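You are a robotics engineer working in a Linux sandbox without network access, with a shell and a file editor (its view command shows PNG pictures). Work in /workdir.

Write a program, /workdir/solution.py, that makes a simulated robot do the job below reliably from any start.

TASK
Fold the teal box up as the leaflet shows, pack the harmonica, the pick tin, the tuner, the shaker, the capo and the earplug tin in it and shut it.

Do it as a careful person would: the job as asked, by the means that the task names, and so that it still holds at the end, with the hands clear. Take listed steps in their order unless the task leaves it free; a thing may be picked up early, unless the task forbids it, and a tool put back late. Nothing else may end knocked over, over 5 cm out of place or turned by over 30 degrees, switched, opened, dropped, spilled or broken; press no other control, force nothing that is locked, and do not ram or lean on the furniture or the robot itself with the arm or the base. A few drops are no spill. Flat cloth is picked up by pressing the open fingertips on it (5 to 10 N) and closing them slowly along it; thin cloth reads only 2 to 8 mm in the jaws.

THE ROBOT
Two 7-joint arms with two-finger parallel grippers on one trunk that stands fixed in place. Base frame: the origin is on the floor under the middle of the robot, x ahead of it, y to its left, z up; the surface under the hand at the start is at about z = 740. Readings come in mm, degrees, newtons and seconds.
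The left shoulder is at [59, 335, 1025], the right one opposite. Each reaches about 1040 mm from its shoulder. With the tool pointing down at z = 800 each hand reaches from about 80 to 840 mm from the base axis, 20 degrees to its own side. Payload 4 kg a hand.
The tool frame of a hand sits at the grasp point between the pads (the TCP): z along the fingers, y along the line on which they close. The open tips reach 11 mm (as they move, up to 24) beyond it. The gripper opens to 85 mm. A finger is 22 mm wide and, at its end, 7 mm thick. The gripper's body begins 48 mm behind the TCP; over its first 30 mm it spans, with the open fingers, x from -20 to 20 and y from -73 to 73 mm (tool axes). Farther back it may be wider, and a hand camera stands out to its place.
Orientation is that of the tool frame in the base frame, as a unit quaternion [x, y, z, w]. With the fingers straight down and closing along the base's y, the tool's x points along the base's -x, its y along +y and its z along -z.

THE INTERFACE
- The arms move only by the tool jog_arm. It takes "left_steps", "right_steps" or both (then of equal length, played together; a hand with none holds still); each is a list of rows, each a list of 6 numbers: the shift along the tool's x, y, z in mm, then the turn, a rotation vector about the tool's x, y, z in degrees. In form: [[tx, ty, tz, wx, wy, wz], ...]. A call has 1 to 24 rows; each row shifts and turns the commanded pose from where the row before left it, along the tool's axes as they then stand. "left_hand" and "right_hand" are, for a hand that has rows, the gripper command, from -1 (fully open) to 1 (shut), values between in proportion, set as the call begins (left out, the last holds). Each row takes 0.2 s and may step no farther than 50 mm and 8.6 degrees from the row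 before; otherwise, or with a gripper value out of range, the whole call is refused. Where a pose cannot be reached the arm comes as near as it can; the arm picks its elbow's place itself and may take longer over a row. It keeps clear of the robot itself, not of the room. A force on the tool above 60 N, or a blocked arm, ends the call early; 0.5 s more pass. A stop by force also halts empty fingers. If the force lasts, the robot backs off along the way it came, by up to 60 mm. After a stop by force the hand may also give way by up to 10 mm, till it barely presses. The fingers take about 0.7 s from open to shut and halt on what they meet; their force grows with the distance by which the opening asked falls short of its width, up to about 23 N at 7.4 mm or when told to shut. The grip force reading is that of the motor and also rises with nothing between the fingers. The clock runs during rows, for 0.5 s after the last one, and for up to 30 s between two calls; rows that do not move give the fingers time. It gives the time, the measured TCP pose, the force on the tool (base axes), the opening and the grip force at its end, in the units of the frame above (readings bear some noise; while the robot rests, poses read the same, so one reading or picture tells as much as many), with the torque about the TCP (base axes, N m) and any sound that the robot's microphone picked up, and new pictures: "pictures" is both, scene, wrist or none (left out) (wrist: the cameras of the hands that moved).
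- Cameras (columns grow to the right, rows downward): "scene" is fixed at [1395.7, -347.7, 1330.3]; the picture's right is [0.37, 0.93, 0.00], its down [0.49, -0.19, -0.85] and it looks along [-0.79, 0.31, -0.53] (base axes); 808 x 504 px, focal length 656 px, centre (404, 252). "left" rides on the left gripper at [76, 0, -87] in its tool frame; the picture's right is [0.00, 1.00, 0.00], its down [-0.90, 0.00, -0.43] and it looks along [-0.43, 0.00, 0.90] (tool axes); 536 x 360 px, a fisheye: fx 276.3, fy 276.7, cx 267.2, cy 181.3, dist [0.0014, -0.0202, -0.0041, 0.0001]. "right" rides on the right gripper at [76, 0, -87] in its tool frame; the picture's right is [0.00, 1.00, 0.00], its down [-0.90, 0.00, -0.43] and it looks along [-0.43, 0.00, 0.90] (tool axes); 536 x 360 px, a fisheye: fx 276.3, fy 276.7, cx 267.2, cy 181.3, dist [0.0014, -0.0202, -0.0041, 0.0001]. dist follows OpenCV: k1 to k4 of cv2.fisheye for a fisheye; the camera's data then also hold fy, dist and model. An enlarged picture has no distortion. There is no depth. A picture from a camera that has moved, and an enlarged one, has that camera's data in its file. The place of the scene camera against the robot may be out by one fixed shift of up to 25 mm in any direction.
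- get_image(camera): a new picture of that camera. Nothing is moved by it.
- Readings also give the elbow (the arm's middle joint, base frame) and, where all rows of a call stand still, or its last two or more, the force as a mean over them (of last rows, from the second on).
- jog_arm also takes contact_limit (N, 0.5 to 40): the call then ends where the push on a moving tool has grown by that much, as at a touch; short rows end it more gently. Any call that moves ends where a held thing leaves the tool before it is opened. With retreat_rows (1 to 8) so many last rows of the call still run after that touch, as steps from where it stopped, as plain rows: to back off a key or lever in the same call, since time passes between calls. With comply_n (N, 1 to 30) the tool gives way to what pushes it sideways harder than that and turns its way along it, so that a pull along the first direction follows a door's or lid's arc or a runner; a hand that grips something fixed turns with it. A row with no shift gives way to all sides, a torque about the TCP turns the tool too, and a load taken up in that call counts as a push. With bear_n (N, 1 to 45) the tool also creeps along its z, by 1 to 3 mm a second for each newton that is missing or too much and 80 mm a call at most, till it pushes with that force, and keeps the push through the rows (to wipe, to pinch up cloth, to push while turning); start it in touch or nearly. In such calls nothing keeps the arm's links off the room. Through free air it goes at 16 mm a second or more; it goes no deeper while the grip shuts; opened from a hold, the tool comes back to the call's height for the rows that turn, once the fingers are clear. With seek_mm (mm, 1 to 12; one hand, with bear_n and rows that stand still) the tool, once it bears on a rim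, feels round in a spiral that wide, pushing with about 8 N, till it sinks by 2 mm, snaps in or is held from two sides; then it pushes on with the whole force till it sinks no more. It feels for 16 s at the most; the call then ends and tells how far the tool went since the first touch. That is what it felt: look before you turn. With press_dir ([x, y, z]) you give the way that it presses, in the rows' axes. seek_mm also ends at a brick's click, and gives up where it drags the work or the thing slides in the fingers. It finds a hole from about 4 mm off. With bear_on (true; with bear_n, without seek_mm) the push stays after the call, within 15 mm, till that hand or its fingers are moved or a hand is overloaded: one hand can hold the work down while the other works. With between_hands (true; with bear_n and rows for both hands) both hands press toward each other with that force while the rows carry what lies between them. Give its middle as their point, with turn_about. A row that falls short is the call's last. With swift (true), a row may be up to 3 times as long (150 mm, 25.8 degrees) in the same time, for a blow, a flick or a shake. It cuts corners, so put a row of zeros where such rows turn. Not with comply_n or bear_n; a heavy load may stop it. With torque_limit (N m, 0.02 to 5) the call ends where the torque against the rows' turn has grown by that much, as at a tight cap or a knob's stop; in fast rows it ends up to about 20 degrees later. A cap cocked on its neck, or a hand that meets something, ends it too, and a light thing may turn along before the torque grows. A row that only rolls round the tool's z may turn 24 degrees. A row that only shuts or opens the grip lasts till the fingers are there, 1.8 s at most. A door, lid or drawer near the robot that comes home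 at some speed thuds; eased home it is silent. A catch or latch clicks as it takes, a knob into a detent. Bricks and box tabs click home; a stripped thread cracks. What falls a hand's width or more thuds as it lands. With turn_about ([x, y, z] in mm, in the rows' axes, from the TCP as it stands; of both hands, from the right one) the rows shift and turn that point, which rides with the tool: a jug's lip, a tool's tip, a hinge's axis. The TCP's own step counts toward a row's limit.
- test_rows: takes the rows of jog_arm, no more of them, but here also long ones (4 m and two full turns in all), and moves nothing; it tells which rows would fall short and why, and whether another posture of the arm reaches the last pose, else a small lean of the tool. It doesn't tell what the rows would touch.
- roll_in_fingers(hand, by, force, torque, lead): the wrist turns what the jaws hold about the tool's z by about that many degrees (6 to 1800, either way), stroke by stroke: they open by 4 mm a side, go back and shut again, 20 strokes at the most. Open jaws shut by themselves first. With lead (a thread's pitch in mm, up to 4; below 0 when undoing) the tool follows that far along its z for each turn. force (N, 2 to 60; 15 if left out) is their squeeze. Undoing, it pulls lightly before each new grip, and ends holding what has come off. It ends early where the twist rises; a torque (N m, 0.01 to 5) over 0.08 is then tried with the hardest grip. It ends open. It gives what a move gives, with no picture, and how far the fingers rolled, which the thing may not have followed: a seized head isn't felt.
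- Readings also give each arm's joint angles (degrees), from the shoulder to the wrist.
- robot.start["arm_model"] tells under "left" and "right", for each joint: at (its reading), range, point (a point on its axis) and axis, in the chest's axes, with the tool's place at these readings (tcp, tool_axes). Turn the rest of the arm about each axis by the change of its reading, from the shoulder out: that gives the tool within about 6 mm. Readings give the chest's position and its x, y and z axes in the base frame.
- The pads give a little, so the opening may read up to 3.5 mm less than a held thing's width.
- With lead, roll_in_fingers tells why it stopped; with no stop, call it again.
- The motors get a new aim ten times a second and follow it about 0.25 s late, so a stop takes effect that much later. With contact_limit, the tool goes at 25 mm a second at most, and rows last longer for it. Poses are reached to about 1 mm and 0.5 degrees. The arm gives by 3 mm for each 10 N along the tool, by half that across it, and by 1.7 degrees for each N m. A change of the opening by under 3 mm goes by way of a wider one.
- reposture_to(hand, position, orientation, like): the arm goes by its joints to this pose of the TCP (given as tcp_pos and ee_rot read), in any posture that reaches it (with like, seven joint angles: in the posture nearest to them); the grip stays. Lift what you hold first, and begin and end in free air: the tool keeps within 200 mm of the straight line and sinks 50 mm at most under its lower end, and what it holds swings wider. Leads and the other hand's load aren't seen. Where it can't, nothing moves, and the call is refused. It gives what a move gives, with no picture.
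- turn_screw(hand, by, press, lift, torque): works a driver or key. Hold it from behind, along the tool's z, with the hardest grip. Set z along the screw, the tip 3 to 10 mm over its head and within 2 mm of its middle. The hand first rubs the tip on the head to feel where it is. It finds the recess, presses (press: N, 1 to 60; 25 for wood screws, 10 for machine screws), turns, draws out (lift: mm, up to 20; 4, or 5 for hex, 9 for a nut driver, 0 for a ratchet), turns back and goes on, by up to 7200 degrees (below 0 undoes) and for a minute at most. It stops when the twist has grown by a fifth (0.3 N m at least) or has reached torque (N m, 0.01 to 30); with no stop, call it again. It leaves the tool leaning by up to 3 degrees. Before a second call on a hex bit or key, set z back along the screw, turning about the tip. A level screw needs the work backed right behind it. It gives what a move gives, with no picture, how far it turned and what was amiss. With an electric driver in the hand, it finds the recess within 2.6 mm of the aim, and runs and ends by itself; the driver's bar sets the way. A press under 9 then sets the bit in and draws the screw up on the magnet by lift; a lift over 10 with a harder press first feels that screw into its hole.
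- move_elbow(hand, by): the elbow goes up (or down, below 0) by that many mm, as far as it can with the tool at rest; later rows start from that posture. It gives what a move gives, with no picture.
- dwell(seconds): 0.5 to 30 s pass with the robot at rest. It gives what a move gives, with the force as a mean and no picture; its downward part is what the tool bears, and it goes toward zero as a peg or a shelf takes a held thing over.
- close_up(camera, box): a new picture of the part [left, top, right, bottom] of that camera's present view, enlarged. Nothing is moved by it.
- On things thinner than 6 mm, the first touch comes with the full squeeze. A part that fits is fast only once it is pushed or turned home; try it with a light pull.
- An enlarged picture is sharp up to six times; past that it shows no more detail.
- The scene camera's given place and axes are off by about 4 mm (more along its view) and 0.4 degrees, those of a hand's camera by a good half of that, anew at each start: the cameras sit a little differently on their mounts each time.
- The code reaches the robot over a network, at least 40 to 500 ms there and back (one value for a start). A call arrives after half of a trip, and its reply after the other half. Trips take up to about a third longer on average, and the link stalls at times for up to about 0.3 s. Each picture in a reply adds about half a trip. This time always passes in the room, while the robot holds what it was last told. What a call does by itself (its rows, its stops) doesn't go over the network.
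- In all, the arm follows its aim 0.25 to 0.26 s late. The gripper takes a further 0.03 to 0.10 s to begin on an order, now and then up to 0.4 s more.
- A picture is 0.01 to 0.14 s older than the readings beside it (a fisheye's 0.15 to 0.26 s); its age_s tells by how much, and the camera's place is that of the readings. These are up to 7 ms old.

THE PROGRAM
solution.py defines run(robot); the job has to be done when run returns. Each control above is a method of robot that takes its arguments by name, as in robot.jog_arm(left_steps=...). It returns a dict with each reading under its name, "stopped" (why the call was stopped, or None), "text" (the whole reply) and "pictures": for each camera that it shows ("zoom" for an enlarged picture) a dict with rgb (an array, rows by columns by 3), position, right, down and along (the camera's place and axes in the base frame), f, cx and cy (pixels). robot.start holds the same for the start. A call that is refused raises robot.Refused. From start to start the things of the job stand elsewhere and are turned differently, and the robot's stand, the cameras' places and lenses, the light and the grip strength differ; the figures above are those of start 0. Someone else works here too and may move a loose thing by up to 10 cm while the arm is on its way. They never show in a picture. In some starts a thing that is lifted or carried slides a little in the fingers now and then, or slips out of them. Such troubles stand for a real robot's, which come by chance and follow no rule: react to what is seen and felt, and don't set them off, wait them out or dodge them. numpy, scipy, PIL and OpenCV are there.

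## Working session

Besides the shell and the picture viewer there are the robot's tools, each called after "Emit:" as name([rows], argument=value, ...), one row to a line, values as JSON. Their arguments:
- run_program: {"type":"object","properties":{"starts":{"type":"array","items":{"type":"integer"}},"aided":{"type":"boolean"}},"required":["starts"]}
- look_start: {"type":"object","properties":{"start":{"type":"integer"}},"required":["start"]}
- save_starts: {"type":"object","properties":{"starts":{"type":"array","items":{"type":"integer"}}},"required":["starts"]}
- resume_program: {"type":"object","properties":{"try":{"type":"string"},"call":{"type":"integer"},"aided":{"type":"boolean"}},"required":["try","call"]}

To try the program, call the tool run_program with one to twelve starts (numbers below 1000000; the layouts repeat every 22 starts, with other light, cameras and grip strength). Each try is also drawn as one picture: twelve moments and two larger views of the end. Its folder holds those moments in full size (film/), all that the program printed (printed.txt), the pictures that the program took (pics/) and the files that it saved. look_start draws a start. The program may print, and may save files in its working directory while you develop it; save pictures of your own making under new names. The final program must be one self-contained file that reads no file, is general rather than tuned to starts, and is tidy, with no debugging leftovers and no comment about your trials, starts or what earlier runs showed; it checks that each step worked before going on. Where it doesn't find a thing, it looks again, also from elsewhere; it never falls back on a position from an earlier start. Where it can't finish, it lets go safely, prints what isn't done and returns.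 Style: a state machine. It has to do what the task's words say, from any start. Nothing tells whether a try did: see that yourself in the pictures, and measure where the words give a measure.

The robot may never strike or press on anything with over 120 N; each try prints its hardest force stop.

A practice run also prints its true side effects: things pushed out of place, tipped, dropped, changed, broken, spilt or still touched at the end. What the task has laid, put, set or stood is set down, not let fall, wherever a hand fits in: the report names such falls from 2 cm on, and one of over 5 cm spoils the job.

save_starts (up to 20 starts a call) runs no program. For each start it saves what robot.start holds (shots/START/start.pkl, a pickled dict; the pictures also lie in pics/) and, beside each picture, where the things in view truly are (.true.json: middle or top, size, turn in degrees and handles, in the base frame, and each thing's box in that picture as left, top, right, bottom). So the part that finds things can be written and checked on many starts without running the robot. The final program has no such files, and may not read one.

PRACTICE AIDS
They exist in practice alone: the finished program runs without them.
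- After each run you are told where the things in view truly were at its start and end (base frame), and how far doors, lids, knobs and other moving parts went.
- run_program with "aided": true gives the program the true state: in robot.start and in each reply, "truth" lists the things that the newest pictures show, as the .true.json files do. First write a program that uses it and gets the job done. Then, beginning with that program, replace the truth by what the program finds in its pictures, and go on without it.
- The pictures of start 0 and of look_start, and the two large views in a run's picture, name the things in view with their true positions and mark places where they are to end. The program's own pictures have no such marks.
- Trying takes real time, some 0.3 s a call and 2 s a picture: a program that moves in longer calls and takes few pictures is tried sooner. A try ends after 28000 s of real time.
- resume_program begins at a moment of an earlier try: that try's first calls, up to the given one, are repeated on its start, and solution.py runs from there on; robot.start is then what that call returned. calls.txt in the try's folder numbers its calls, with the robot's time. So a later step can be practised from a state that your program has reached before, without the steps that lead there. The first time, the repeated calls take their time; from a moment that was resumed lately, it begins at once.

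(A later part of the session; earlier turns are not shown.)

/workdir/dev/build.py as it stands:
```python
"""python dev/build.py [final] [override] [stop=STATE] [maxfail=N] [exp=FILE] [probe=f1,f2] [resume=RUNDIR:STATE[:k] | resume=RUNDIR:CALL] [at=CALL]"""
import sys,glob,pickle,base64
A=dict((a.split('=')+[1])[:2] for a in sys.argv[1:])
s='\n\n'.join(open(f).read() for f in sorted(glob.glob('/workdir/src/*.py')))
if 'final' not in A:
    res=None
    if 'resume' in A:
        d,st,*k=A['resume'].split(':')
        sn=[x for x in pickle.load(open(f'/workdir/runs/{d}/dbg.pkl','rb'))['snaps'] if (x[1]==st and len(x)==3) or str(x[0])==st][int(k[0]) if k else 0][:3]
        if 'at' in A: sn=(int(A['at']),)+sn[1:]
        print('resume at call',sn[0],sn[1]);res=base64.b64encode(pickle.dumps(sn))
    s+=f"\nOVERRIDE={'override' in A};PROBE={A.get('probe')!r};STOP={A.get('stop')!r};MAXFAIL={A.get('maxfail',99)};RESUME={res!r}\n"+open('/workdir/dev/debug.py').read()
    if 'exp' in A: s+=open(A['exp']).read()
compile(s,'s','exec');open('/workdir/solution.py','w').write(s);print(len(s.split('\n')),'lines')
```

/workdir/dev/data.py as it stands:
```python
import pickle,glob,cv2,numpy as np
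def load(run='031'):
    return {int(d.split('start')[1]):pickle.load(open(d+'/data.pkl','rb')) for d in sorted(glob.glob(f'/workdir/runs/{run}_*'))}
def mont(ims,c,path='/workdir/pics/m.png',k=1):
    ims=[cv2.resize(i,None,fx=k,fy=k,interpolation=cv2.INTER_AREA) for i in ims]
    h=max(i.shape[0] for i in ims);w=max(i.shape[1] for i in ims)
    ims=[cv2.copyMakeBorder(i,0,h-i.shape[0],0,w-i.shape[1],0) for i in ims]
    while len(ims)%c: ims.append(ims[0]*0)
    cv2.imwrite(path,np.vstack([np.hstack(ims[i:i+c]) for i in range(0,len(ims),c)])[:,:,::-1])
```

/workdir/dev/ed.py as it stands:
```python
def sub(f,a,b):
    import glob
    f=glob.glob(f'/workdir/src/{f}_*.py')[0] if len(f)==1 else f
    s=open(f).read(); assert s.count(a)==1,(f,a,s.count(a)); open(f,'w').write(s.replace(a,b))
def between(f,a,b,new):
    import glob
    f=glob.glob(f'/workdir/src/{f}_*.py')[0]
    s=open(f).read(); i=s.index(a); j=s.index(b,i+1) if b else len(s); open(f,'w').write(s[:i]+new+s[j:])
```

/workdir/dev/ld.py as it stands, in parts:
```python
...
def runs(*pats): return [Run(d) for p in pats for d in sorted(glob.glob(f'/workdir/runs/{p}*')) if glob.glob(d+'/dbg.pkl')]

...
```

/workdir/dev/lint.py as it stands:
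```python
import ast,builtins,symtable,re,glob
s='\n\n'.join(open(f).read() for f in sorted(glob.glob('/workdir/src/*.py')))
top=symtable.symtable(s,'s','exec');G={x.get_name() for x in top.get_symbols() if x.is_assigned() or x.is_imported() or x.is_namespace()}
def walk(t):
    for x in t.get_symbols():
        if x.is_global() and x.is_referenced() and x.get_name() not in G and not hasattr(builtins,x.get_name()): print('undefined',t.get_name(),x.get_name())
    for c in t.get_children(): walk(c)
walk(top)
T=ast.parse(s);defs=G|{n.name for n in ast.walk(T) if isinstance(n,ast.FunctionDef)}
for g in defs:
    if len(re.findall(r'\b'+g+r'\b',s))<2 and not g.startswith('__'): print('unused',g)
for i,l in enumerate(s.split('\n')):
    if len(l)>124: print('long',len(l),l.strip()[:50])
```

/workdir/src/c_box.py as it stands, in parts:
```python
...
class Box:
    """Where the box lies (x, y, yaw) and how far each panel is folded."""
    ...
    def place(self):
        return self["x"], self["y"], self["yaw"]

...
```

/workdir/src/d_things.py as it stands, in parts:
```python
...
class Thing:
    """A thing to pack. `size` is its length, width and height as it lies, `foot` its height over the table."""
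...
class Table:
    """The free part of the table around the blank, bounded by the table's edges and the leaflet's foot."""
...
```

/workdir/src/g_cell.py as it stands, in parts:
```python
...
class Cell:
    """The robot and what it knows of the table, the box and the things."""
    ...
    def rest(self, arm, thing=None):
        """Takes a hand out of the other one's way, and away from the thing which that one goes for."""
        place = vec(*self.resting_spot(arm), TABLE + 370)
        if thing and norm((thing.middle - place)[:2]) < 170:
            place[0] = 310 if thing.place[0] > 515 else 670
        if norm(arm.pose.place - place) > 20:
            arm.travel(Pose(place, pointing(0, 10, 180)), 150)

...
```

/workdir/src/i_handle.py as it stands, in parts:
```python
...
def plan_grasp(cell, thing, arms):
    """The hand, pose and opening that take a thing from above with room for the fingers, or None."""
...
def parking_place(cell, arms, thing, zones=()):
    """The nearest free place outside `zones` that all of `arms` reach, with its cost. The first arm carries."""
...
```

```bash
cd /workdir/dev; cat > t14.py <<'E'
from ld import *
class FR:
    start={'left_ee_rot':[0,1,0,0],'right_ee_rot':[0,1,0,0],'left_tcp_pos':[0,0,0],'right_tcp_pos':[0,0,0]}
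def cell_at(r,n):
    d=[s for s in r.snaps if s[0]<=n and s[2]['table']][-1][2];c=Cell(FR);c.table=Table.__new__(Table);c.table.__dict__=d['table']
    c.box=Box(0,0,0);c.box.state=d['box'];c.box.locked=d['box']['wall top']>80;c.place=d['place'];c.packed=d['packed'];c.things={k:Thing(k,*t) for k,t in d['things'].items()};return c
if __name__=='__main__':
    r=runs('051_start192')[0];c=cell_at(r,355);print(parking_place(c,c.arms,c.things['pick tin']))
    c=cell_at(r,404);print(plan_grasp(c,c.things['pick tin'],[c.right]).opening)
E
python t14.py; cd ..; cat src/j_fold.py src/k_shut.py
```

```text
(np.float64(238.61822763227337), (np.float64(525.0), np.float64(175.0), 0))
48
# ---------------------------------------------------------------- folding

UPRIGHT = pointing(0)
CROSSWISE = pointing(-90)
HOLD_FOR_SIDES = Hold("left", vec(0, 45, CARD), pointing(0, 22, 90), 35, -145)
HOLD_FOR_BACK_EARS = Hold("right", vec(0, -35, CARD), pointing(0, 22, -90), 30, 155)
HOLD_FOR_FRONT = Hold("left", vec(0, 25, CARD), pointing(90, 20, 90), 35, -165)
HOLD_FOR_FLAPS = Hold("right", vec(0, 175, CARD), pointing(0, 35, -90), 35, 285)
RAISED = 17                     # from this angle on, a fingertip fits under a panel


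def centre(cell):
    """Slides the flat blank under both hands to where they reach all of it."""
    grips = {cell.left: ((0, 200, 7), pointing(0, 10, 90)), cell.right: ((0, -40, 7), pointing(0, 10, -90))}
    for attempt in range(7):
        make_room(cell)
        for arm in sorted(cell.arms, key=lambda arm: arm.pose.place[2]):
            arm.travel(shifted(cell.box.pose(*grips[arm]), 80 * Z), opening=0)
        cell.look(reach=48)
        start = vec(*cell.box.place)
        miss = cell.place - start
        if (abs(miss) < vec(7, 6, 2.5) * (1 + attempt / 4)).all():
            return
        if in_the_way(cell):
            continue
        miss *= min(1.15, 150 / (norm(miss[:2]) + 3.5 * abs(miss[2])))
        for arm in grips:
            arm.follow([shifted(cell.box.pose(*grips[arm]), 45 * Z)])
        move_together({arm: [shifted(cell.box.pose(*grips[arm]), h * Z) for h in (15, 3, 0)] for arm in grips})
        move_together({arm: [arm.aim] * 4 for arm in grips}, bear_n=8)
        count = int(np.clip((norm(miss[:2]) + 3.5 * abs(miss[2])) / 7, 6, MAX_ROWS))
        stages = [Box(*(start + (k + 1) / count * miss)) for k in range(count)]
        sunk = {arm: (arm.aim.place - cell.box.pose(*grips[arm]).place) * Z for arm in grips}
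        move_together({arm: [shifted(box.pose(*grips[arm]), sunk[arm]) for box in stages] for arm in grips}, bear_n=8)
        move_together({arm: [shifted(arm.aim, h * Z) for h in (8, 20, 50, 85)] for arm in grips})
        cell.box = Box(*(start + 0.75 * miss))      # the fingers slip on the card
    raise Failed("the blank does not follow the hands")


def crease(cell, hold, name, least, fold, *arguments):
    """Works on a crease until its panel stays up at `least` degrees or more."""
    for _ in range(3):
        if cell.box[name] < least:
            fold(cell, cell.hold(hold), *arguments)
            cell.look(*(beyond(name) if name.endswith("side") else [name]))
    if cell.box[name] < least:
        raise Failed(f"the {name} springs back to {cell.box[name]:.0f} degrees")


def lift_edge(cell, arm, hinge, outward, width, axes, force, stages=(15, 35, 55), run_up=0):
    """Raises a flat panel by friction: the fingers push its edge toward the crease and go up on an arc."""
    def ray(angle):
        c, s = cos_sin(angle)
        return cell.box.axes @ (c * outward + s * Z)

    beside = vec(*hinge, 4) + (width + 18) * outward
    cell.descend(arm, beside + run_up * outward, axes)
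    cell.trace(arm, [beside], axes)
    arm.settle(cell.box.pose(beside, axes))
    if not arm.shift(-6 * Z, step=1, contact_limit=2):
        arm.shift(1.5 * Z)
    arm.press(force, -ray(0), [shifted(arm.aim, 0.3 * Z)], wait=1.0)
    for start, end in zip((0, *stages), stages):
        arc = [shifted(arm.aim, width * (ray(angle) - ray(start))) for angle in np.linspace(start, end, 7)[1:]]
        arm.press(force, -ray((start + end) / 2), arc)
    arm.sync()
    arm.shift(0.8 * width * ray(0) + 8 * Z, step=12)
    arm.sync()


def fold_side(cell, arm, s):
    """Bends a side wall well past upright and keeps it there until the crease has set."""
    def arc(*angles):
        return [(s * (107.5 + 38 * c + 1.5 * n), -20, 1.5 + 38 * n - 1.5 * c) for c, n in map(cos_sin, angles)]

    if cell.box[SIDES[s] + " side"] < RAISED:
        lift_edge(cell, arm, (96.5 * s, 10), s * X, 47.2, UPRIGHT, 14)
        cell.look(SIDES[s] + " side")
    else:
        cell.descend(arm, (160 * s, 10, 8), UPRIGHT)
    cell.trace(arm, [(160 * s, 10, 8), (128 * s, -5, 12), *arc(90, 105, 120, 135, 145)], UPRIGHT)
    arm.settle(arm.aim)
    arm.follow([], wait=4.6)
    cell.trace(arm, [*arc(135, 115, 90), (130 * s, -20, 42), (130 * s, -20, 85)], UPRIGHT, wait=0.2)


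def fold_ear(cell, arm, s, end):
    """Sweeps an ear round the corner of the box (end: -1 at the front, 1 at the back) until its crease has set."""
    def behind(angle, height, gap=0):
        c, n = cos_sin(angle)
        radius, offset = 44 - 2 * end, min(11 * abs(c) + 8.8 * n * (angle > 20) + 1.5, 14) + gap
        point = (s * (97.5 - radius * n + offset * c), end * (68.2 + radius * c + offset * n), height)
        return point, pointing(0, 0 if gap else s * 4 * max(0, 1 - angle / 90))

    def swing(spots, step, **options):
        return arm.follow([cell.box.pose(*behind(*spot)) for spot in spots], step, **options)

    cell.descend(arm, *behind(0, 8, gap=24))
    # The finger rises as the ear crosses the floor's crease, in which the ear's corner would catch.
    if swing([(angle, np.interp(angle, (40, 85), (8, 12))) for angle in range(0, 111, 11)], 15, contact_limit=9):
        arm.shift(9 * Z, step=4)
        if swing([(110, 20)], 15, contact_limit=9):
            raise Failed("an ear catches on its way round")
    swing([(122, 10), (134, 8), (145, 8), (156, 8)], 15, wait=3.0)
    swing([(140, 12), (120, 20), (100, 30), (80, 40), (65, 50), (60, 90)], 20, wait=0.2)


def straighten_side(cell, arm, s):
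    cell.descend(arm, (140 * s, -10, 30), UPRIGHT)
    cell.trace(arm, [(107 * s, -10, 30), (107 * s, -10, 30), (130 * s, -10, 30)], UPRIGHT, step=6)
    arm.shift(60 * Z, wait=0.2)


def sides(cell):
    for s, name in SIDES.items():
        crease(cell, HOLD_FOR_SIDES, name + " side", 70, fold_side, s)


def fold_ears(cell, end):
    hold, part, least = (HOLD_FOR_BACK_EARS, " back ear", 74) if end > 0 else (HOLD_FOR_SIDES, " front ear", 76)
    for s in (1, -1):
        crease(cell, hold, SIDES[s] + part, least, fold_ear, s, end)


def ears(cell):
    for _ in range(2):
        fold_ears(cell, -1)
        fold_ears(cell, 1)
        cell.look(*(name for name in PANELS if name.endswith("ear")))


def roll_over(cell, arm):
    """Raises the front wall with one finger, rolls its inner half over the ears with the other, and pinches."""
    def straddle(v, w, lean, opening):
        return (0, v, w), pointing(0, lean, -90), (0, opening / 2, tip_length(opening))

    cell.approach(arm, *straddle(-150, 90, 30, 46), opening=46)
    arm.settle(cell.box.pose(*straddle(-150, 32, 55, 46)), within=1.5)
    arm.follow([cell.box.pose(*straddle(v, w, 55, 46)) for v, w in ((-110, 32), (-74, 35))], 8)
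    for stage in ((-75, 32, 38, 43), (-77, 29, 24, 39), (-77, 26, 16, 36), (-76, 20, 8, 34), (-74, 5, 0, 34)):
        if arm.follow([cell.box.pose(*straddle(*stage))], 4, 4, stage[3], contact_limit=28) or arm.force[2] > 38:
            raise Failed("the front wall jams as it is rolled over")
    arm.follow([cell.box.pose(*straddle(-74, 5, 0, 24))], 4, opening=24)
    cell.trace(arm, [(0, -65, 5)], UPRIGHT, step=1, opening=0, wait=1.4)
    if arm.opening > 13:
        cell.trace(arm, [(0, -70, 7)], UPRIGHT, step=1, wait=2.0)
    if not 5 < arm.opening < 13:
        raise Failed(f"the rolled front wall is {arm.opening:.0f} mm thick")


def seat_tabs(cell):
    """The right hand leans aside and keeps the rolled wall together, while the left one presses on its top."""
    left, right, axes = cell.left, cell.right, pointing(80, 22, 180)
    cell.trace(right, [(0, -68, 8)], UPRIGHT, step=2, opening=16)
    cell.trace(right, [(25, -67.5, 11)], pointing(0, 15, 0), step=6)
    right.grip(5)
    cell.release()
    cell.trace(left, [(-50, 10, 75)], axes, step=25)
    left.raise_elbow()
    cell.trace(left, [(-50, -67, 70)], axes, step=25)
    left.settle(cell.box.pose((-50, -67, 61), axes), within=1.5)
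    left.press(40, left.plumb(), wait=2.0, bear_on=True)
    for opening in (16, 5, 30):         # this works the tabs to and fro across their slots
        right.grip(opening)
    height = left.height_of(TIP)
    left.ease_off(25)
    right.shift(70 * Z)
    cell.trace(left, [(-50, 25, 90)], axes, step=25)
    cell.approach(left, (-40, 150, 110), pointing(60, 15, 120))
    cell.approach(right, (0, -100, 110), UPRIGHT)
    if not 45 < height < 55:
        raise Failed(f"the front wall's top stays {height:.0f} mm high")


def front_wall(cell):
    box = cell.box
    arm = cell.hold(HOLD_FOR_FRONT)
    for s, name in SIDES.items():
        if box[name + " side"] < 82:
            straighten_side(cell, arm, s)
    if box["front wall"] < RAISED and box["wall top"] + box["inner wall"] < 45:
        lift_edge(cell, arm, (0, -120), -Y, 49, CROSSWISE, 16)
        cell.trace(arm, [(0, -185, 8), (0, -150, 10), (0, -128, 28), (0, -107, 30)], CROSSWISE, step=8)
        cell.trace(arm, [(0, -125, 35), (0, -165, 35), (0, -165, 85)], CROSSWISE, wait=0.2)
        cell.look("wall top", "front wall")
        if box["wall top"] + box["inner wall"] < 45:
            raise Failed("the inner wall did not come up")
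    if box["front wall"] < RAISED:
        lift_edge(cell, arm, (0, -71.5), -Y, 50, CROSSWISE, 16, run_up=25)
        arm.shift(40 * Z, wait=0.2)
        cell.look("front wall")
        if box["front wall"] < RAISED:
            raise Failed("the front wall did not come up")
    roll_over(cell, arm)
    seat_tabs(cell)
    box.state.update(dict.fromkeys(TRAY, 90.0))
    cell.look("front wall")
    if box["front wall"] < 82:
        raise Failed("the front wall's tabs are not home")
    box.state.update(dict.fromkeys(TRAY, 90.0))
    box.locked = True


def draw_back(cell):
    """Takes the box by its front wall and draws it back to its place, if it has strayed from there."""
    arm, wall = cell.right, vec(0, -68, 30)
    for _ in range(3):
        if (abs(cell.place - cell.box.place) < (30, 26, 12)).all():
            return
        cell.release()
        make_room(cell)
        cell.rest(cell.left)
        cell.approach(arm, wall + 40 * Z, UPRIGHT, opening=30)
        if not cell.trace(arm, [wall], UPRIGHT, contact_limit=8):
            arm.grip(0)
            arm.follow([Box(*cell.place).pose(wall, UPRIGHT)], 6, 1.5)
            arm.grip(30)
        arm.shift(90 * Z, step=20, wait=0.2)
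        cell.look(reach=120)
    raise Failed("the box does not follow the hand")


def fold_wing(cell, arm, s):
    """Presses a wing flat on the lid for as long as leaves it leaning in a little."""
    axes, again = pointing(0, 10 - 10 * s, 180), cell.box[SIDES[s] + " wing"] > 70
    if cell.box[SIDES[s] + " wing"] < RAISED:
        lift_edge(cell, arm, (91.9 * s, 192), s * X, 38.8, UPRIGHT, 13, (20, 50))
    else:
        cell.descend(arm, (145 * s, 192, 7), UPRIGHT)
    cell.trace(arm, [(145 * s, 192, 7), (122 * s, 192, 8), (102 * s, 192, 22)], UPRIGHT, step=15)
    v = 205 + 5 * s
    cell.trace(arm, [(84 * s, v, 24), (70 * s, v, 18), (68 * s, v, 5)], axes, step=25, wait=2.0 if again else 3.0 - 0.6 * s)
    cell.trace(arm, [(72 * s, v, 25), (92 * s, v, 32), (112 * s, v, 32), (114 * s, v, 46)], axes, step=18)
    cell.trace(arm, [(120 * s, v, 85)], UPRIGHT, wait=0.2)


def fold_flap(cell, arm):
    """Bends the flap only to upright, so that it keeps the spring that later holds the lid shut."""
    if cell.box["flap"] < RAISED:
        lift_edge(cell, arm, (0, 251.6), Y, 38.4, CROSSWISE, 15, (20, 50))
    else:
        cell.descend(arm, (0, 304, 7), CROSSWISE)
    cell.trace(arm, [(0, 304, 7), (0, 282, 8), (0, 262, 22), (0, 255, 24)], CROSSWISE, wait=1.6)
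    cell.trace(arm, [(0, 290, 24), (0, 290, 85)], CROSSWISE, step=20, wait=0.2)


def lid_flaps(cell):
    draw_back(cell)
    fold_ears(cell, 1)
    crease(cell, HOLD_FOR_FLAPS, "near wing", 88, fold_wing, -1)
    crease(cell, HOLD_FOR_FLAPS, "flap", 40, fold_flap)
    crease(cell, HOLD_FOR_FLAPS, "far wing", 88, fold_wing, 1)
# ---------------------------------------------------------------- shutting

HOLD_FOR_LID = Hold("right", vec(0, -75, 50), pointing(-90, 28, -90), 22, 240)
ON_LID = (0, -22.5, tip_length(45))     # the fingertip of the half-open hand that rests on the lid
# The fingertip's way (v, w, lean) behind the lid: it raises the lid, slides down to the back wall,
# where a push turns that wall rather than the lid, and then takes both over the box.
RAISE_LID = [(228, 54, 28), (207, 81, 28), (183, 100, 28), (163, 107, 30), (139, 100, 33), (122.5, 20, 35)]
RAISE_BACK_WALL = [(119, 37, 33), (114.5, 53, 31), (101.5, 69.5, 29), (85, 79, 28), (63, 83.5, 28), (31.5, 80.5, 28),
                   (23, 78.5, 30)]


def ray(angle):
    return vec(0, *cos_sin(angle))


def behind_lid(box, v, w, lean):
    return box.pose((0, v, w), pointing(90, lean, 90), LEADING_EDGE)


def around_flap(box, slope, bend):
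    """The open hand with one fingertip on the flap and one on the lid, for a slope of the lid and bend of the flap."""
    tip = vec(0, 71.5, 2) + 47.1 * ray(88) + 133 * ray(slope) + 25 * ray(slope + bend) + 1.5 * ray(slope + bend - 90)
    c, s = cos_sin(bend)
    lean = np.degrees(np.arcsin((25 * s + 1.5 - 1.5 * c) / 45)) - 180 + slope
    return box.pose(tip, pointing(0, lean, -90), (0, 22.5, tip_length(45)))


def loosen_lid(cell, arm):
    """Lifts the flat lid by its flap, so that it stays high enough for the fingers to get behind it."""
    axes, part, hinge = pointing(0, 15, 90), (0, 4.5, TIP[2]), vec(0, 118.6, 2)
    cell.descend(arm, (0, 286, 15), axes, part)
    arm.settle(arm.aim)
    cell.trace(arm, [(0, 252, 15)], axes, part, 8)
    cell.trace(arm, [hinge + 134.5 * ray(angle) for angle in np.linspace(12, 72, 9)], axes, part, 20, wait=0.8)
    way_back = [hinge + radius * ray(angle) for radius, angle in ((137, 58), (142, 45), (165, 35), (175, 35), (200, 43))]
    cell.trace(arm, way_back, axes, part, 20, wait=0.2)


def bring_lid_over(cell):
    box = cell.box
    if box["back wall"] < RAISED:
        crease(cell, HOLD_FOR_LID, "lid", 22, loosen_lid)
    arm = cell.hold(HOLD_FOR_LID)
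    cell.approach(arm, (0, 265, 140), pointing(90))
    arm.follow([behind_lid(box, 256, 48, 5), behind_lid(box, 233, 48, 28)], 20)
    arm.follow([behind_lid(box, *spot) for spot in RAISE_LID], 12, 5)
    arm.follow([behind_lid(box, *spot) for spot in RAISE_BACK_WALL], 7)
    cell.right.sync()
    cell.right.shift(box.axes @ vec(-4, -8, 18), step=6)
    cell.holding = None
    cell.trace(cell.right, [(0, -120, 110)], HOLD_FOR_LID.axes, step=30)
    arm.follow([behind_lid(box, 20.5, 77, 32)], 3, 5)
    cell.trace(cell.right, [(0, -110, 150)], pointing(0, 10, -90), step=45, opening=45, wait=0.2)
    box.state.update({"back wall": 90.0, "lid": 64.0, "near back ear": 90.0, "far back ear": 90.0})
    cell.look("lid")
    if not 143 < box.lid_slope < 170:
        raise Failed("the lid did not come over the box")


def tuck_flap(cell):
    """The right hand bends the flap in behind the front wall while the left one backs the box."""
    box, left, right = cell.box, cell.left, cell.right
    right.settle(shifted(around_flap(box, 155, 42), 25 * Z))
    right.follow([around_flap(box, 155, 42)], 8)
    left.follow([behind_lid(box, v, w, 25) for v, w in ((50, 95), (90, 70), (88, 38), (74, 38))], 15)
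    right.follow([around_flap(box, 155, bend) for bend in range(50, 121, 10)], 4)
    right.follow([around_flap(box, *stage) for stage in ((160, 119), (164, 117), (167, 114))], 4)
    right.follow([box.pose((0, v, w), pointing(0, lean, -90), ON_LID)
                  for v, w, lean in ((-28, 71, 18), (-34, 66, 8), (-36, 56, 0))], 4)


def press_lid(cell):
    """Presses the lid home, takes the hands away and sees whether it stays."""
    box, right = cell.box, cell.right
    cell.trace(right, [(0, -36, 49.5)], UPRIGHT, ON_LID, 2, wait=2.0)
    height = right.height_of(ON_LID)
    cell.left.shift(box.axes @ vec(0, 30, 10), step=8)
    right.shift(14 * Z, step=2)
    for arm in cell.arms:
        cell.approach(arm, (0, 170 * arm.side, 150), pointing(0, 15, 90 * arm.side))
    right.call("dwell", seconds=4)
    box.state.update({"back wall": 89.0, "lid": 91.0, "flap": 90.0})
    cell.look("lid")
    if height > 54 or box.lid_slope < 171:
        raise Failed("the lid does not stay shut")


def shut(cell):
    cell.look()
    if cell.box.lid_slope < 60:
        draw_back(cell)
    if cell.box.lid_slope < 165:
        bring_lid_over(cell)
        tuck_flap(cell)
    else:
        cell.rest(cell.left)
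        cell.approach(cell.right, (0, -36, 85), UPRIGHT, ON_LID, opening=45)
    press_lid(cell)
```

```bash
cd /workdir/dev; python - <<'E'
from ed import *
sub('g','place[0] = 310 if thing.place[0] > 515 else 670','place[:2] += (-160, 50 * arm.side) if thing.place[0] > 540 else (210, 0)')
E
cd ..; cat src/b_view.py src/c_box.py
```

```text
# ---------------------------------------------------------------- pictures

def corners_of(*ranges):
    return np.array(list(itertools.product(*ranges)), float)


def hand_blocks(opening):
    """Blocks, in tool axes, that enclose a hand: the fingers, their links, the body and the camera."""
    half, tip = opening / 2, tip_length(opening)
    blocks = []
    for s in (1, -1):
        blocks.append(corners_of((-13, 13), (s * (half - 2), s * (half + 12)), (tip + 2, tip - 45)))
        blocks.append(np.vstack([corners_of((-20, 20), (s * (half - 2), s * (half + 30)), [tip - 38]),
                                 corners_of((-20, 20), (0, s * 76), [-62])]))
    return blocks + [corners_of((-55, 48), (-48, 48), (-80, -330)), corners_of((0, 100), (-50, 50), (-82, -172))]


class View:
    """A picture with its camera. `mount` is the camera's offset (shift, turn) from its given place."""

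    def __init__(self, picture, mount, blocks):
        self.picture, self.mount = picture, mount
        self.position = vec(*picture["position"])
        self.axes = np.array([picture[key] for key in ("right", "down", "along")], float)
        rgb = picture["rgb"].astype(np.float32)
        grey = rgb[(np.ptp(rgb, axis=2) < 0.25 * rgb.max(2)) & (rgb.max(2) > 50)]
        if len(grey) > 2000:
            rgb /= np.median(grey / grey.mean(1, keepdims=True), 0)
        self.rgb = rgb
        self.teal = (rgb[..., 1:].min(2) - rgb[..., 0]) / (rgb.max(2) + rgb[..., 0] + 12)
        self.clear = self.unhidden(blocks)
        self.cache = {}

    def unhidden(self, blocks):
        """1 where the picture shows the room, 0 where it shows the robot or lies outside the lens."""
        hidden = cv2.erode((self.picture["rgb"].max(2) < 3).astype(np.uint8), np.ones((5, 5)))
        hidden = cv2.dilate(hidden, np.ones((13, 13)))
        for block in blocks:
            points = np.vstack([k * block[:, None] + (1 - k) * block for k in (0.25, 0.5)]).reshape(-1, 3)
            points = points[(points - self.position) @ self.axes[2] > 10]
            if len(points) > 2:
                cv2.fillConvexPoly(hidden, cv2.convexHull(self.project(points).clip(-9e3, 9e3).astype(np.int32)), 1)
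        hidden[:2] = hidden[-2:] = hidden[:, :2] = hidden[:, -2:] = 1
        return 1 - hidden.astype(np.float32)

    def project(self, points):
        p = self.picture
        local = ((points - self.position) @ self.axes.T - self.mount[:3]) @ turned(self.mount[3:])
        if p.get("model") == "fisheye":
            radius = np.hypot(local[..., 0], local[..., 1]) + 1e-9
            angle = np.arctan2(radius, local[..., 2])
            scale = angle * np.polyval([*p["dist"][::-1], 1], angle ** 2) / radius
        else:
            scale = 1 / np.maximum(local[..., 2], 1)
        return local[..., :2] * scale[..., None] * (p["f"], p.get("fy", p["f"])) + (p["cx"] - 0.5, p["cy"] - 0.5)

    def scale_at(self, points):
        """Pixels per mm."""
        return self.picture["f"] / np.linalg.norm(points - self.position, axis=-1)

    @staticmethod
    def sample(image, pixels):
        rows = pixels.reshape(-1, pixels.shape[-2], 2).astype(np.float32)
        return cv2.remap(image, rows, None, cv2.INTER_LINEAR).reshape(pixels.shape[:-1] + image.shape[2:])

    def contrast(self, blur=0.0):
        """Brightness and two colour differences, on a scale that does not depend on the light."""
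        if blur not in self.cache:
            mix = np.array([[1 / 3, 1 / 3, 1 / 3], [1, -1, 0], [0.5, 0.5, -1]], np.float32)
            image = np.log(self.rgb + 12) @ mix.T
            self.cache[blur] = cv2.GaussianBlur(image, (0, 0), blur) if blur else image
        return self.cache[blur]

    def coloured(self, paint):
        """1 where the picture has the hue and the saturation of `paint`."""
        if paint not in self.cache:
            hue, saturation, value = cv2.split(cv2.cvtColor(cv2.GaussianBlur(self.rgb, (0, 0), 0.6), cv2.COLOR_RGB2HSV))
            fits = (abs(wrap(hue - paint.hue)) < paint.spread) & (value > 18)
            self.cache[paint] = (fits & (saturation > paint.palest) & (saturation <= paint.deepest)).astype(np.float32)
        return self.cache[paint]


CELL = 2.5
MAP = np.stack([*np.meshgrid(np.arange(120, 1150, CELL), np.arange(-750, 700, CELL), indexing="ij")], -1)


def map_points(height):
    return np.dstack([MAP, np.full(MAP.shape[:2], TABLE + height)])


def on_map(chart, points):
    return ndimage.map_coordinates(chart, ((points - MAP[0, 0]) / CELL).T, order=0)


def from_above(views, feature, height):
    """The mean of a feature over the views, on the map of a level plane; also, where any view sees it."""
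    total = seen = 0
    for view in views:
        pixels = view.project(map_points(height))
        clear = view.sample(view.clear, pixels)
        total, seen = total + clear * view.sample(feature(view), pixels), seen + clear
    return total / np.maximum(seen, 1), seen > 0.5
# ---------------------------------------------------------------- the box

CARD = 3.0
Panel = namedtuple("Panel", "parent hinge outward outline cut")


def cut_out_panels():
    """The flat blank. `cut` lists the outline's edges that are cut, the others being creases."""
    def across(parent, half, cut):
        cut = sorted({*cut, *(2 * len(half) - 2 - i for i in cut)})
        return Panel(parent, vec(0, half[0][1], 0), np.sign(half[0][1]) * Y, mirrored(half), cut)

    panels = {
        "floor": across(None, [(96.5, -71.5), (96.5, 71.5)], []),
        "front wall": across("floor", [(96.8, -71.5), (96.8, -118.7)], [0]),
        "wall top": across("front wall", [(93.5, -118.7), (93.5, -125.2)], []),
        "inner wall": across("wall top", [(93, -125.2), (91, -170), (70, -170), (69, -173), (37, -173), (36, -170)],
                             [0, 1, 3, 5]),
        "back wall": across("floor", [(96.4, 71.5), (96.4, 118.6)], [0]),
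        "lid": across("back wall", [(91.9, 118.6), (91.9, 251.6)], []),
        "flap": across("lid", [(86.8, 251.6), (75.2, 290.3)], [0, 1]),
    }
    for s, name in SIDES.items():
        for part, parent, hinge, outward, outline, cut in (
            ("side", "floor", (96.5, 0), s * X, [(96.5, -68.2), (143.4, -68.2), (143.4, 68.2), (96.5, 68.2)], [1]),
            ("front ear", name + " side", (0, -68.2), -Y,
             [(141.4, -68.2), (141.4, -109), (131.5, -127.7), (100.5, -127.7), (100.5, -68.2)], [0, 1, 2, 3]),
            ("back ear", name + " side", (0, 68.2), Y,
             [(141.4, 68.2), (141.4, 104), (131.5, 122.5), (100, 122.5), (100, 68.2)], [0, 1, 2, 3]),
            ("wing", "lid", (91.9, 0), s * X,
             [(91.9, 124.5), (103, 129), (120, 147), (130.7, 167.5), (130.7, 229.5), (91.9, 245.5)], [0, 1, 2, 3, 4]),
        ):
            panels[f"{name} {part}"] = Panel(parent, vec(s * hinge[0], hinge[1], 0), outward,
                                             np.array(outline) * (s, 1), cut)
    return panels


def edge_samples(panel):
    """Points along a panel's cut edges, each with the direction of the edge and the way out of the panel."""
    outline = np.c_[panel.outline, np.full(len(panel.outline), CARD / 2)]
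    sense = np.sign(cv2.contourArea(panel.outline.astype(np.float32), oriented=True))
    samples = []
    for i in panel.cut:
        start, run = outline[i], outline[i + 1] - outline[i]
        count = max(2, int(norm(run) / 5))
        samples += [(start + (k + 0.5) / count * run, unit(run), sense * np.cross(unit(run), Z)) for k in range(count)]
    return np.array(samples).reshape(-1, 3, 3)


def face_points(panel):
    """A panel's outline in steps that are short enough for a fisheye picture."""
    outline = np.c_[panel.outline, np.full(len(panel.outline), CARD / 2)]
    return np.linspace(outline, np.roll(outline, -1, 0), 6, endpoint=False, axis=1).reshape(-1, 3)


def beyond(name):
    """A panel and all that hang on it."""
    return [name] + [part for child, panel in PANELS.items() if panel.parent == name for part in beyond(child)]


SIDES = {-1: "near", 1: "far"}
PANELS = cut_out_panels()
TRAY = beyond("front wall") + [f"{name} {part}" for name in SIDES.values() for part in ("side", "front ear")]
FACES = {name: face_points(panel) for name, panel in PANELS.items()}
EDGES = {name: edge_samples(panel) for name, panel in PANELS.items()}
EDGE_OWNER = np.concatenate([[name] * len(samples) for name, samples in EDGES.items()])
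FLAT_OUTLINE = cv2.convexHull(np.vstack([p.outline for p in PANELS.values()]).astype(np.float32))[:, 0].astype(float)
TEAL = 0.11


class Box:
    """Where the box lies (x, y, yaw) and how far each panel is folded."""

    def __init__(self, x, y, yaw):
        self.state = dict(dict.fromkeys(PANELS, 0.0), x=x, y=y, yaw=yaw)
        self.locked = False     # whether the front wall's tabs are home

    def __getitem__(self, key):
        return self.state[key]

    @property
    def place(self):
        return self["x"], self["y"], self["yaw"]

    @property
    def axes(self):
        return turned(self["yaw"] * Z)

    @property
    def loose(self):
        """The folds that can still move."""
        return [name for name in list(PANELS)[1:] if not (self.locked and name in TRAY)]

    @property
    def height(self):
        return max((origin + FACES[name] @ axes.T)[:, 2].max() for name, (axes, origin) in self.frames().items()) - TABLE

    @property
    def lid_slope(self):
        """0 with the lid flat on the table, 180 with the box shut."""
        return self["back wall"] + self["lid"]

    def point(self, local):
        return vec(self["x"], self["y"], TABLE) + np.asarray(local, float) @ self.axes.T

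    def local(self, point):
        return (point - vec(self["x"], self["y"], TABLE)) @ self.axes

    def pose(self, local, axes, part=TIP):
        """The pose that brings a part of the tool to a point; the point and the axes are in the box frame."""
        return pose_at(self.point(local), self.axes @ axes, part)

    def frames(self):
        """For each panel, the turn and shift that take it from the flat blank to where it is."""
        frames = {"floor": (self.axes, self.point((0, 0, 0)))}
        for name, panel in PANELS.items():
            if panel.parent:
                axes, origin = frames[panel.parent]
                fold, hinge = turned(np.cross(panel.outward, Z) * self[name]), panel.hinge + CARD / 2 * Z
                frames[name] = (axes @ fold, origin + axes @ (hinge - fold @ hinge))
        return frames

    def edges(self):
        """Middle, direction, way out and face normal of every edge sample."""
        parts = []
        for name, (axes, origin) in self.frames().items():
            samples = np.concatenate([EDGES[name], np.tile(Z, (len(EDGES[name]), 1, 1))], 1) @ axes.T
            samples[:, 0] += origin
            parts.append(samples)
        return np.concatenate(parts).transpose(1, 0, 2)

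    def outlines(self, margin=0, above=0):
        """From above and grown by a margin, the outlines of the panels that reach above a height."""
        faces = [self.local(origin + FACES[name] @ axes.T) for name, (axes, origin) in self.frames().items()]
        spans = [(face[:, :2].min(0) - margin, face[:, :2].max(0) + margin) for face in faces if face[:, 2].max() > above]
        return [laid(rectangle(*(high - low + 1)) + (low + high) / 2, *self.place) for low, high in spans]

    def hides(self, points, eye):
        """Which of the points lie behind a panel."""
        hidden = np.zeros(len(points), bool)
        for name, (axes, origin) in self.frames().items():
            start, rays = (points - origin) @ axes - CARD / 2 * Z, (eye - points) @ axes
            rays /= np.linalg.norm(rays, axis=1, keepdims=True)
            distance = -start[:, 2] / (rays[:, 2] + 1e-9)
            hit, outline = (start + distance[:, None] * rays)[:, :2], PANELS[name].outline
            hidden |= (distance > 3) & (hit > outline.min(0) - 1).all(1) & (hit < outline.max(0) + 1).all(1)
        return hidden

    def rims(self, view, edges):
        """Where the teal faces end in a view: points, their pixels and the outward normals there."""
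        middle, along, outward, normal = edges
        face = normal * np.sign(((view.position - middle) * normal).sum(1, keepdims=True))
        points = middle + CARD / 2 * face
        pixels = view.project(points)
        across = (view.project(points + along) - pixels)[:, ::-1] * (1, -1)
        across *= np.sign((across * (view.project(points + outward - 0.2 * face) - pixels)).sum(1, keepdims=True))
        return points, pixels, across / (np.linalg.norm(across, axis=1, keepdims=True) + 1e-9)

    def find_rims(self, view, edges, span):
        """Looks for the end of the teal within `span` mm of each edge sample."""
        points, pixels, across = self.rims(view, edges)
        limit = span * view.scale_at(points) + 1
        steps = np.arange(-np.ceil(limit.max()) - 2, np.ceil(limit.max()) + 2.1, 0.5)
        line = pixels[:, None] + steps[:, None] * across[:, None]
        profile, clear = view.sample(view.teal, line), view.sample(view.clear, line)
        inside, outside, steps = profile[:, :-6], profile[:, 6:], steps[3:-3]
        drop = profile[:, 2:-4] - profile[:, 4:-2]
        fits = (inside > TEAL) & (outside < 0.6 * inside) & (abs(steps) < limit[:, None]) & (clear[:, 6:] > 0.99)
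        best = np.argmax(drop * fits / (1 + (steps / limit[:, None]) ** 2), 1).clip(2, len(steps) - 3)
        rows, near = np.arange(len(points)), best[:, None] + np.arange(-2, 3)
        weight = drop[rows[:, None], near].clip(1e-6) ** 2
        offset = (weight * steps[near]).sum(1) / weight.sum(1)
        visible = ~self.hides(points, view.position) & (view.sample(view.clear, pixels) > 0.99)
        return fits[rows, best] & visible, visible, pixels + offset[:, None] * across, across

    def fit(self, views, folds=(), spans=(8, 4, 2), calibrate=False, chosen=slice(None)):
        """Fits the place, the given folds and, if asked, the cameras' mounts to the chosen edges in the views.

        Gives the share of the visible edges that were found.
        """
        unknowns = [(self.state, key, spread) for key, spread in (("x", 5), ("y", 5), ("yaw", 3))]
        unknowns += [(self.state, name, 6) for name in folds]
        if calibrate:
            for mount in {id(view.mount): view.mount for view in views}.values():
                unknowns += [(mount, i, 4 if i < 3 else 0.4) for i in range(6)]
        spreads = vec(*(spread for _, _, spread in unknowns))
        change = np.zeros(len(unknowns))
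        for span in spans:
            edges = self.edges()[:, chosen]
            found = [self.find_rims(view, edges, span) for view in views]
            lifts = [self.rims(view, edges)[0] - edges[0] for view in views]

            def misses():
                middle = self.edges()[0, chosen]
                return np.concatenate([((target - view.project(middle + lift)) * across).sum(1)[good]
                                       for view, lift, (good, _, target, across) in zip(views, lifts, found)])

            miss, slopes = misses(), []
            for store, key, _ in unknowns:
                store[key] += 0.05
                slopes.append((miss - misses()) / 0.05)
                store[key] -= 0.05
            slopes, step = np.array(slopes), np.zeros(len(unknowns))
            for tolerance in (span, span / 2, span / 4, 0.5, 0.5):
                weighted = slopes * 0.5 / (1 + ((miss - step @ slopes) / tolerance) ** 2)
                step = np.linalg.solve(weighted @ slopes.T + np.diag(spreads ** -2.0),
                                       weighted @ miss - change / spreads ** 2)
            change += step
            for (store, key, _), amount in zip(unknowns, step):
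                store[key] += amount
        return sum(good.sum() for good, *_ in found) / (sum(visible.sum() for _, visible, *_ in found) + 10)

    def evidence(self, views, chosen, shifts=np.zeros((1, 3)), slack=0.8):
        """For each shift of the box, how strongly the views speak for the chosen edges; below 0, against."""
        edges, total = self.edges()[:, chosen], 0.0
        for view in views:
            points, _, across = self.rims(view, edges)
            pixels = view.project(points + shifts[:, None])
            across = across * np.maximum(1.3, slack * view.scale_at(points))[:, None]
            inside, outside = view.sample(view.teal, pixels - across), view.sample(view.teal, pixels + across)
            plain = (inside > TEAL) * ((inside - outside) / (0.6 * inside.clip(TEAL))).clip(0, 1)
            rays = (view.position - points) / np.linalg.norm(view.position - points, axis=1, keepdims=True)
            facing = (abs((rays * edges[3]).sum(1)) / 0.2).clip(0, 1) ** 2
            weight = facing * ~self.hides(points, view.position)    # seen edge-on, a crease looks like a cut edge
            total = total + ((plain - 0.25) * view.sample(view.clear, pixels)) @ weight
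        return total

    def cover(self, view):
        """The teal area that the box's silhouette covers in a view, less the other area, in square mm."""
        silhouette = np.zeros(view.clear.shape, np.uint8)
        for name, (axes, origin) in self.frames().items():
            cv2.fillPoly(silhouette, [np.rint(view.project(origin + FACES[name] @ axes.T)).astype(np.int32)], 1)
        inside = silhouette > 0
        return view.clear[inside] @ np.sign(view.teal[inside] - TEAL) / view.scale_at(self.point((0, 0, 0))) ** 2

    def search(self, views, chosen, reach, swing):
        """Moves the box, by `reach` and `swing` at most, to about where the chosen edges show."""
        steps = np.arange(-reach, reach + 1, 6)
        shifts, yaws, scores = corners_of(steps, steps, [0]), self["yaw"] + np.arange(-swing, swing + 1, 2.5), []
        for yaw in yaws:
            self.state["yaw"] = yaw
            scores.append(self.evidence(views, chosen, shifts, 6) - 0.05 * np.linalg.norm(shifts, axis=1))
        i, j = np.unravel_index(np.argmax(scores), np.shape(scores))
        self.state.update(x=self["x"] + shifts[j, 0], y=self["y"] + shifts[j, 1], yaw=yaws[i])

    def measure(self, views, name):
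        """Sets a fold to the angle that the views speak for most."""
        by_outline = not name.endswith(("side", "ear", "back wall"))
        chosen, expected = np.isin(EDGE_OWNER, beyond(name) if by_outline else [name]), self[name]

        def score(angle):
            self.state[name] = angle
            if name == "wall top":
                self.state["inner wall"] = np.interp(angle, (0, 60, 90), (0, 43, 90))
            area = sum(map(self.cover, views)) if by_outline else 0
            return self.evidence(views, chosen)[0] + area / 100 - 0.01 * abs(angle - expected)

        score(max(np.arange(-30 * name.endswith("ear"), 106, 1.0 if name == "lid" else 1.5), key=score))

    def track(self, views, changed, reach):
        """Follows the box in new views; the folds `changed` may have moved far. Tells whether it was found."""
        known = dict(self.state)
        steady = ~np.isin(EDGE_OWNER, [part for name in changed for part in beyond(name)])
        steady |= steady.sum() < 40
        for far in (reach, 120):
            self.search(views, steady, far, 2.5 * (far // 6))
            self.fit(views, chosen=steady)
            for name in changed:
                if name != "inner wall":        # it is measured with the wall top
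                    self.measure(views, name)
            if self.fit(views, [name for name in self.loose if abs(self[name]) > 3], (6, 3, 2)) > 0.4:
                return True
            self.state = dict(known)
        return False


def find_blank(views):
    """Matches the flat blank's shape to the teal on the table. Gives the box, or None."""
    teal, seen = from_above(views, lambda view: (view.teal > TEAL).astype(np.float32), CARD)
    evidence = np.pad(((2 * teal - 1) * seen)[::2, ::2].astype(np.float32), 66)
    best = (0.0, None)
    for yaw in range(-180, 180, 3):
        shape = np.zeros((133, 133), np.float32)
        for panel in PANELS.values():
            cv2.fillPoly(shape, [np.rint(laid(panel.outline, 0, 0, yaw)[:, ::-1] / (2 * CELL) + 66).astype(np.int32)], 1)
        pattern = 2 * shape - cv2.dilate(shape, np.ones((7, 7)))
        match = cv2.matchTemplate(evidence, pattern, cv2.TM_CCORR) / abs(pattern).sum()
        i, j = np.unravel_index(match.argmax(), match.shape)
        if match[i, j] > best[0]:
            best = (match[i, j], Box(*MAP[2 * i, 2 * j], float(yaw)))
    return best[1] if best[0] > 0.5 else None
```

```bash
cd /workdir
python dev/build.py final && python dev/lint.py; cp solution.py dev/sol_v2.py; python -c "import ast;ast.parse(open('solution.py').read())"; grep -c "Dbg" solution.py
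```

```text
1908 lines
0
```

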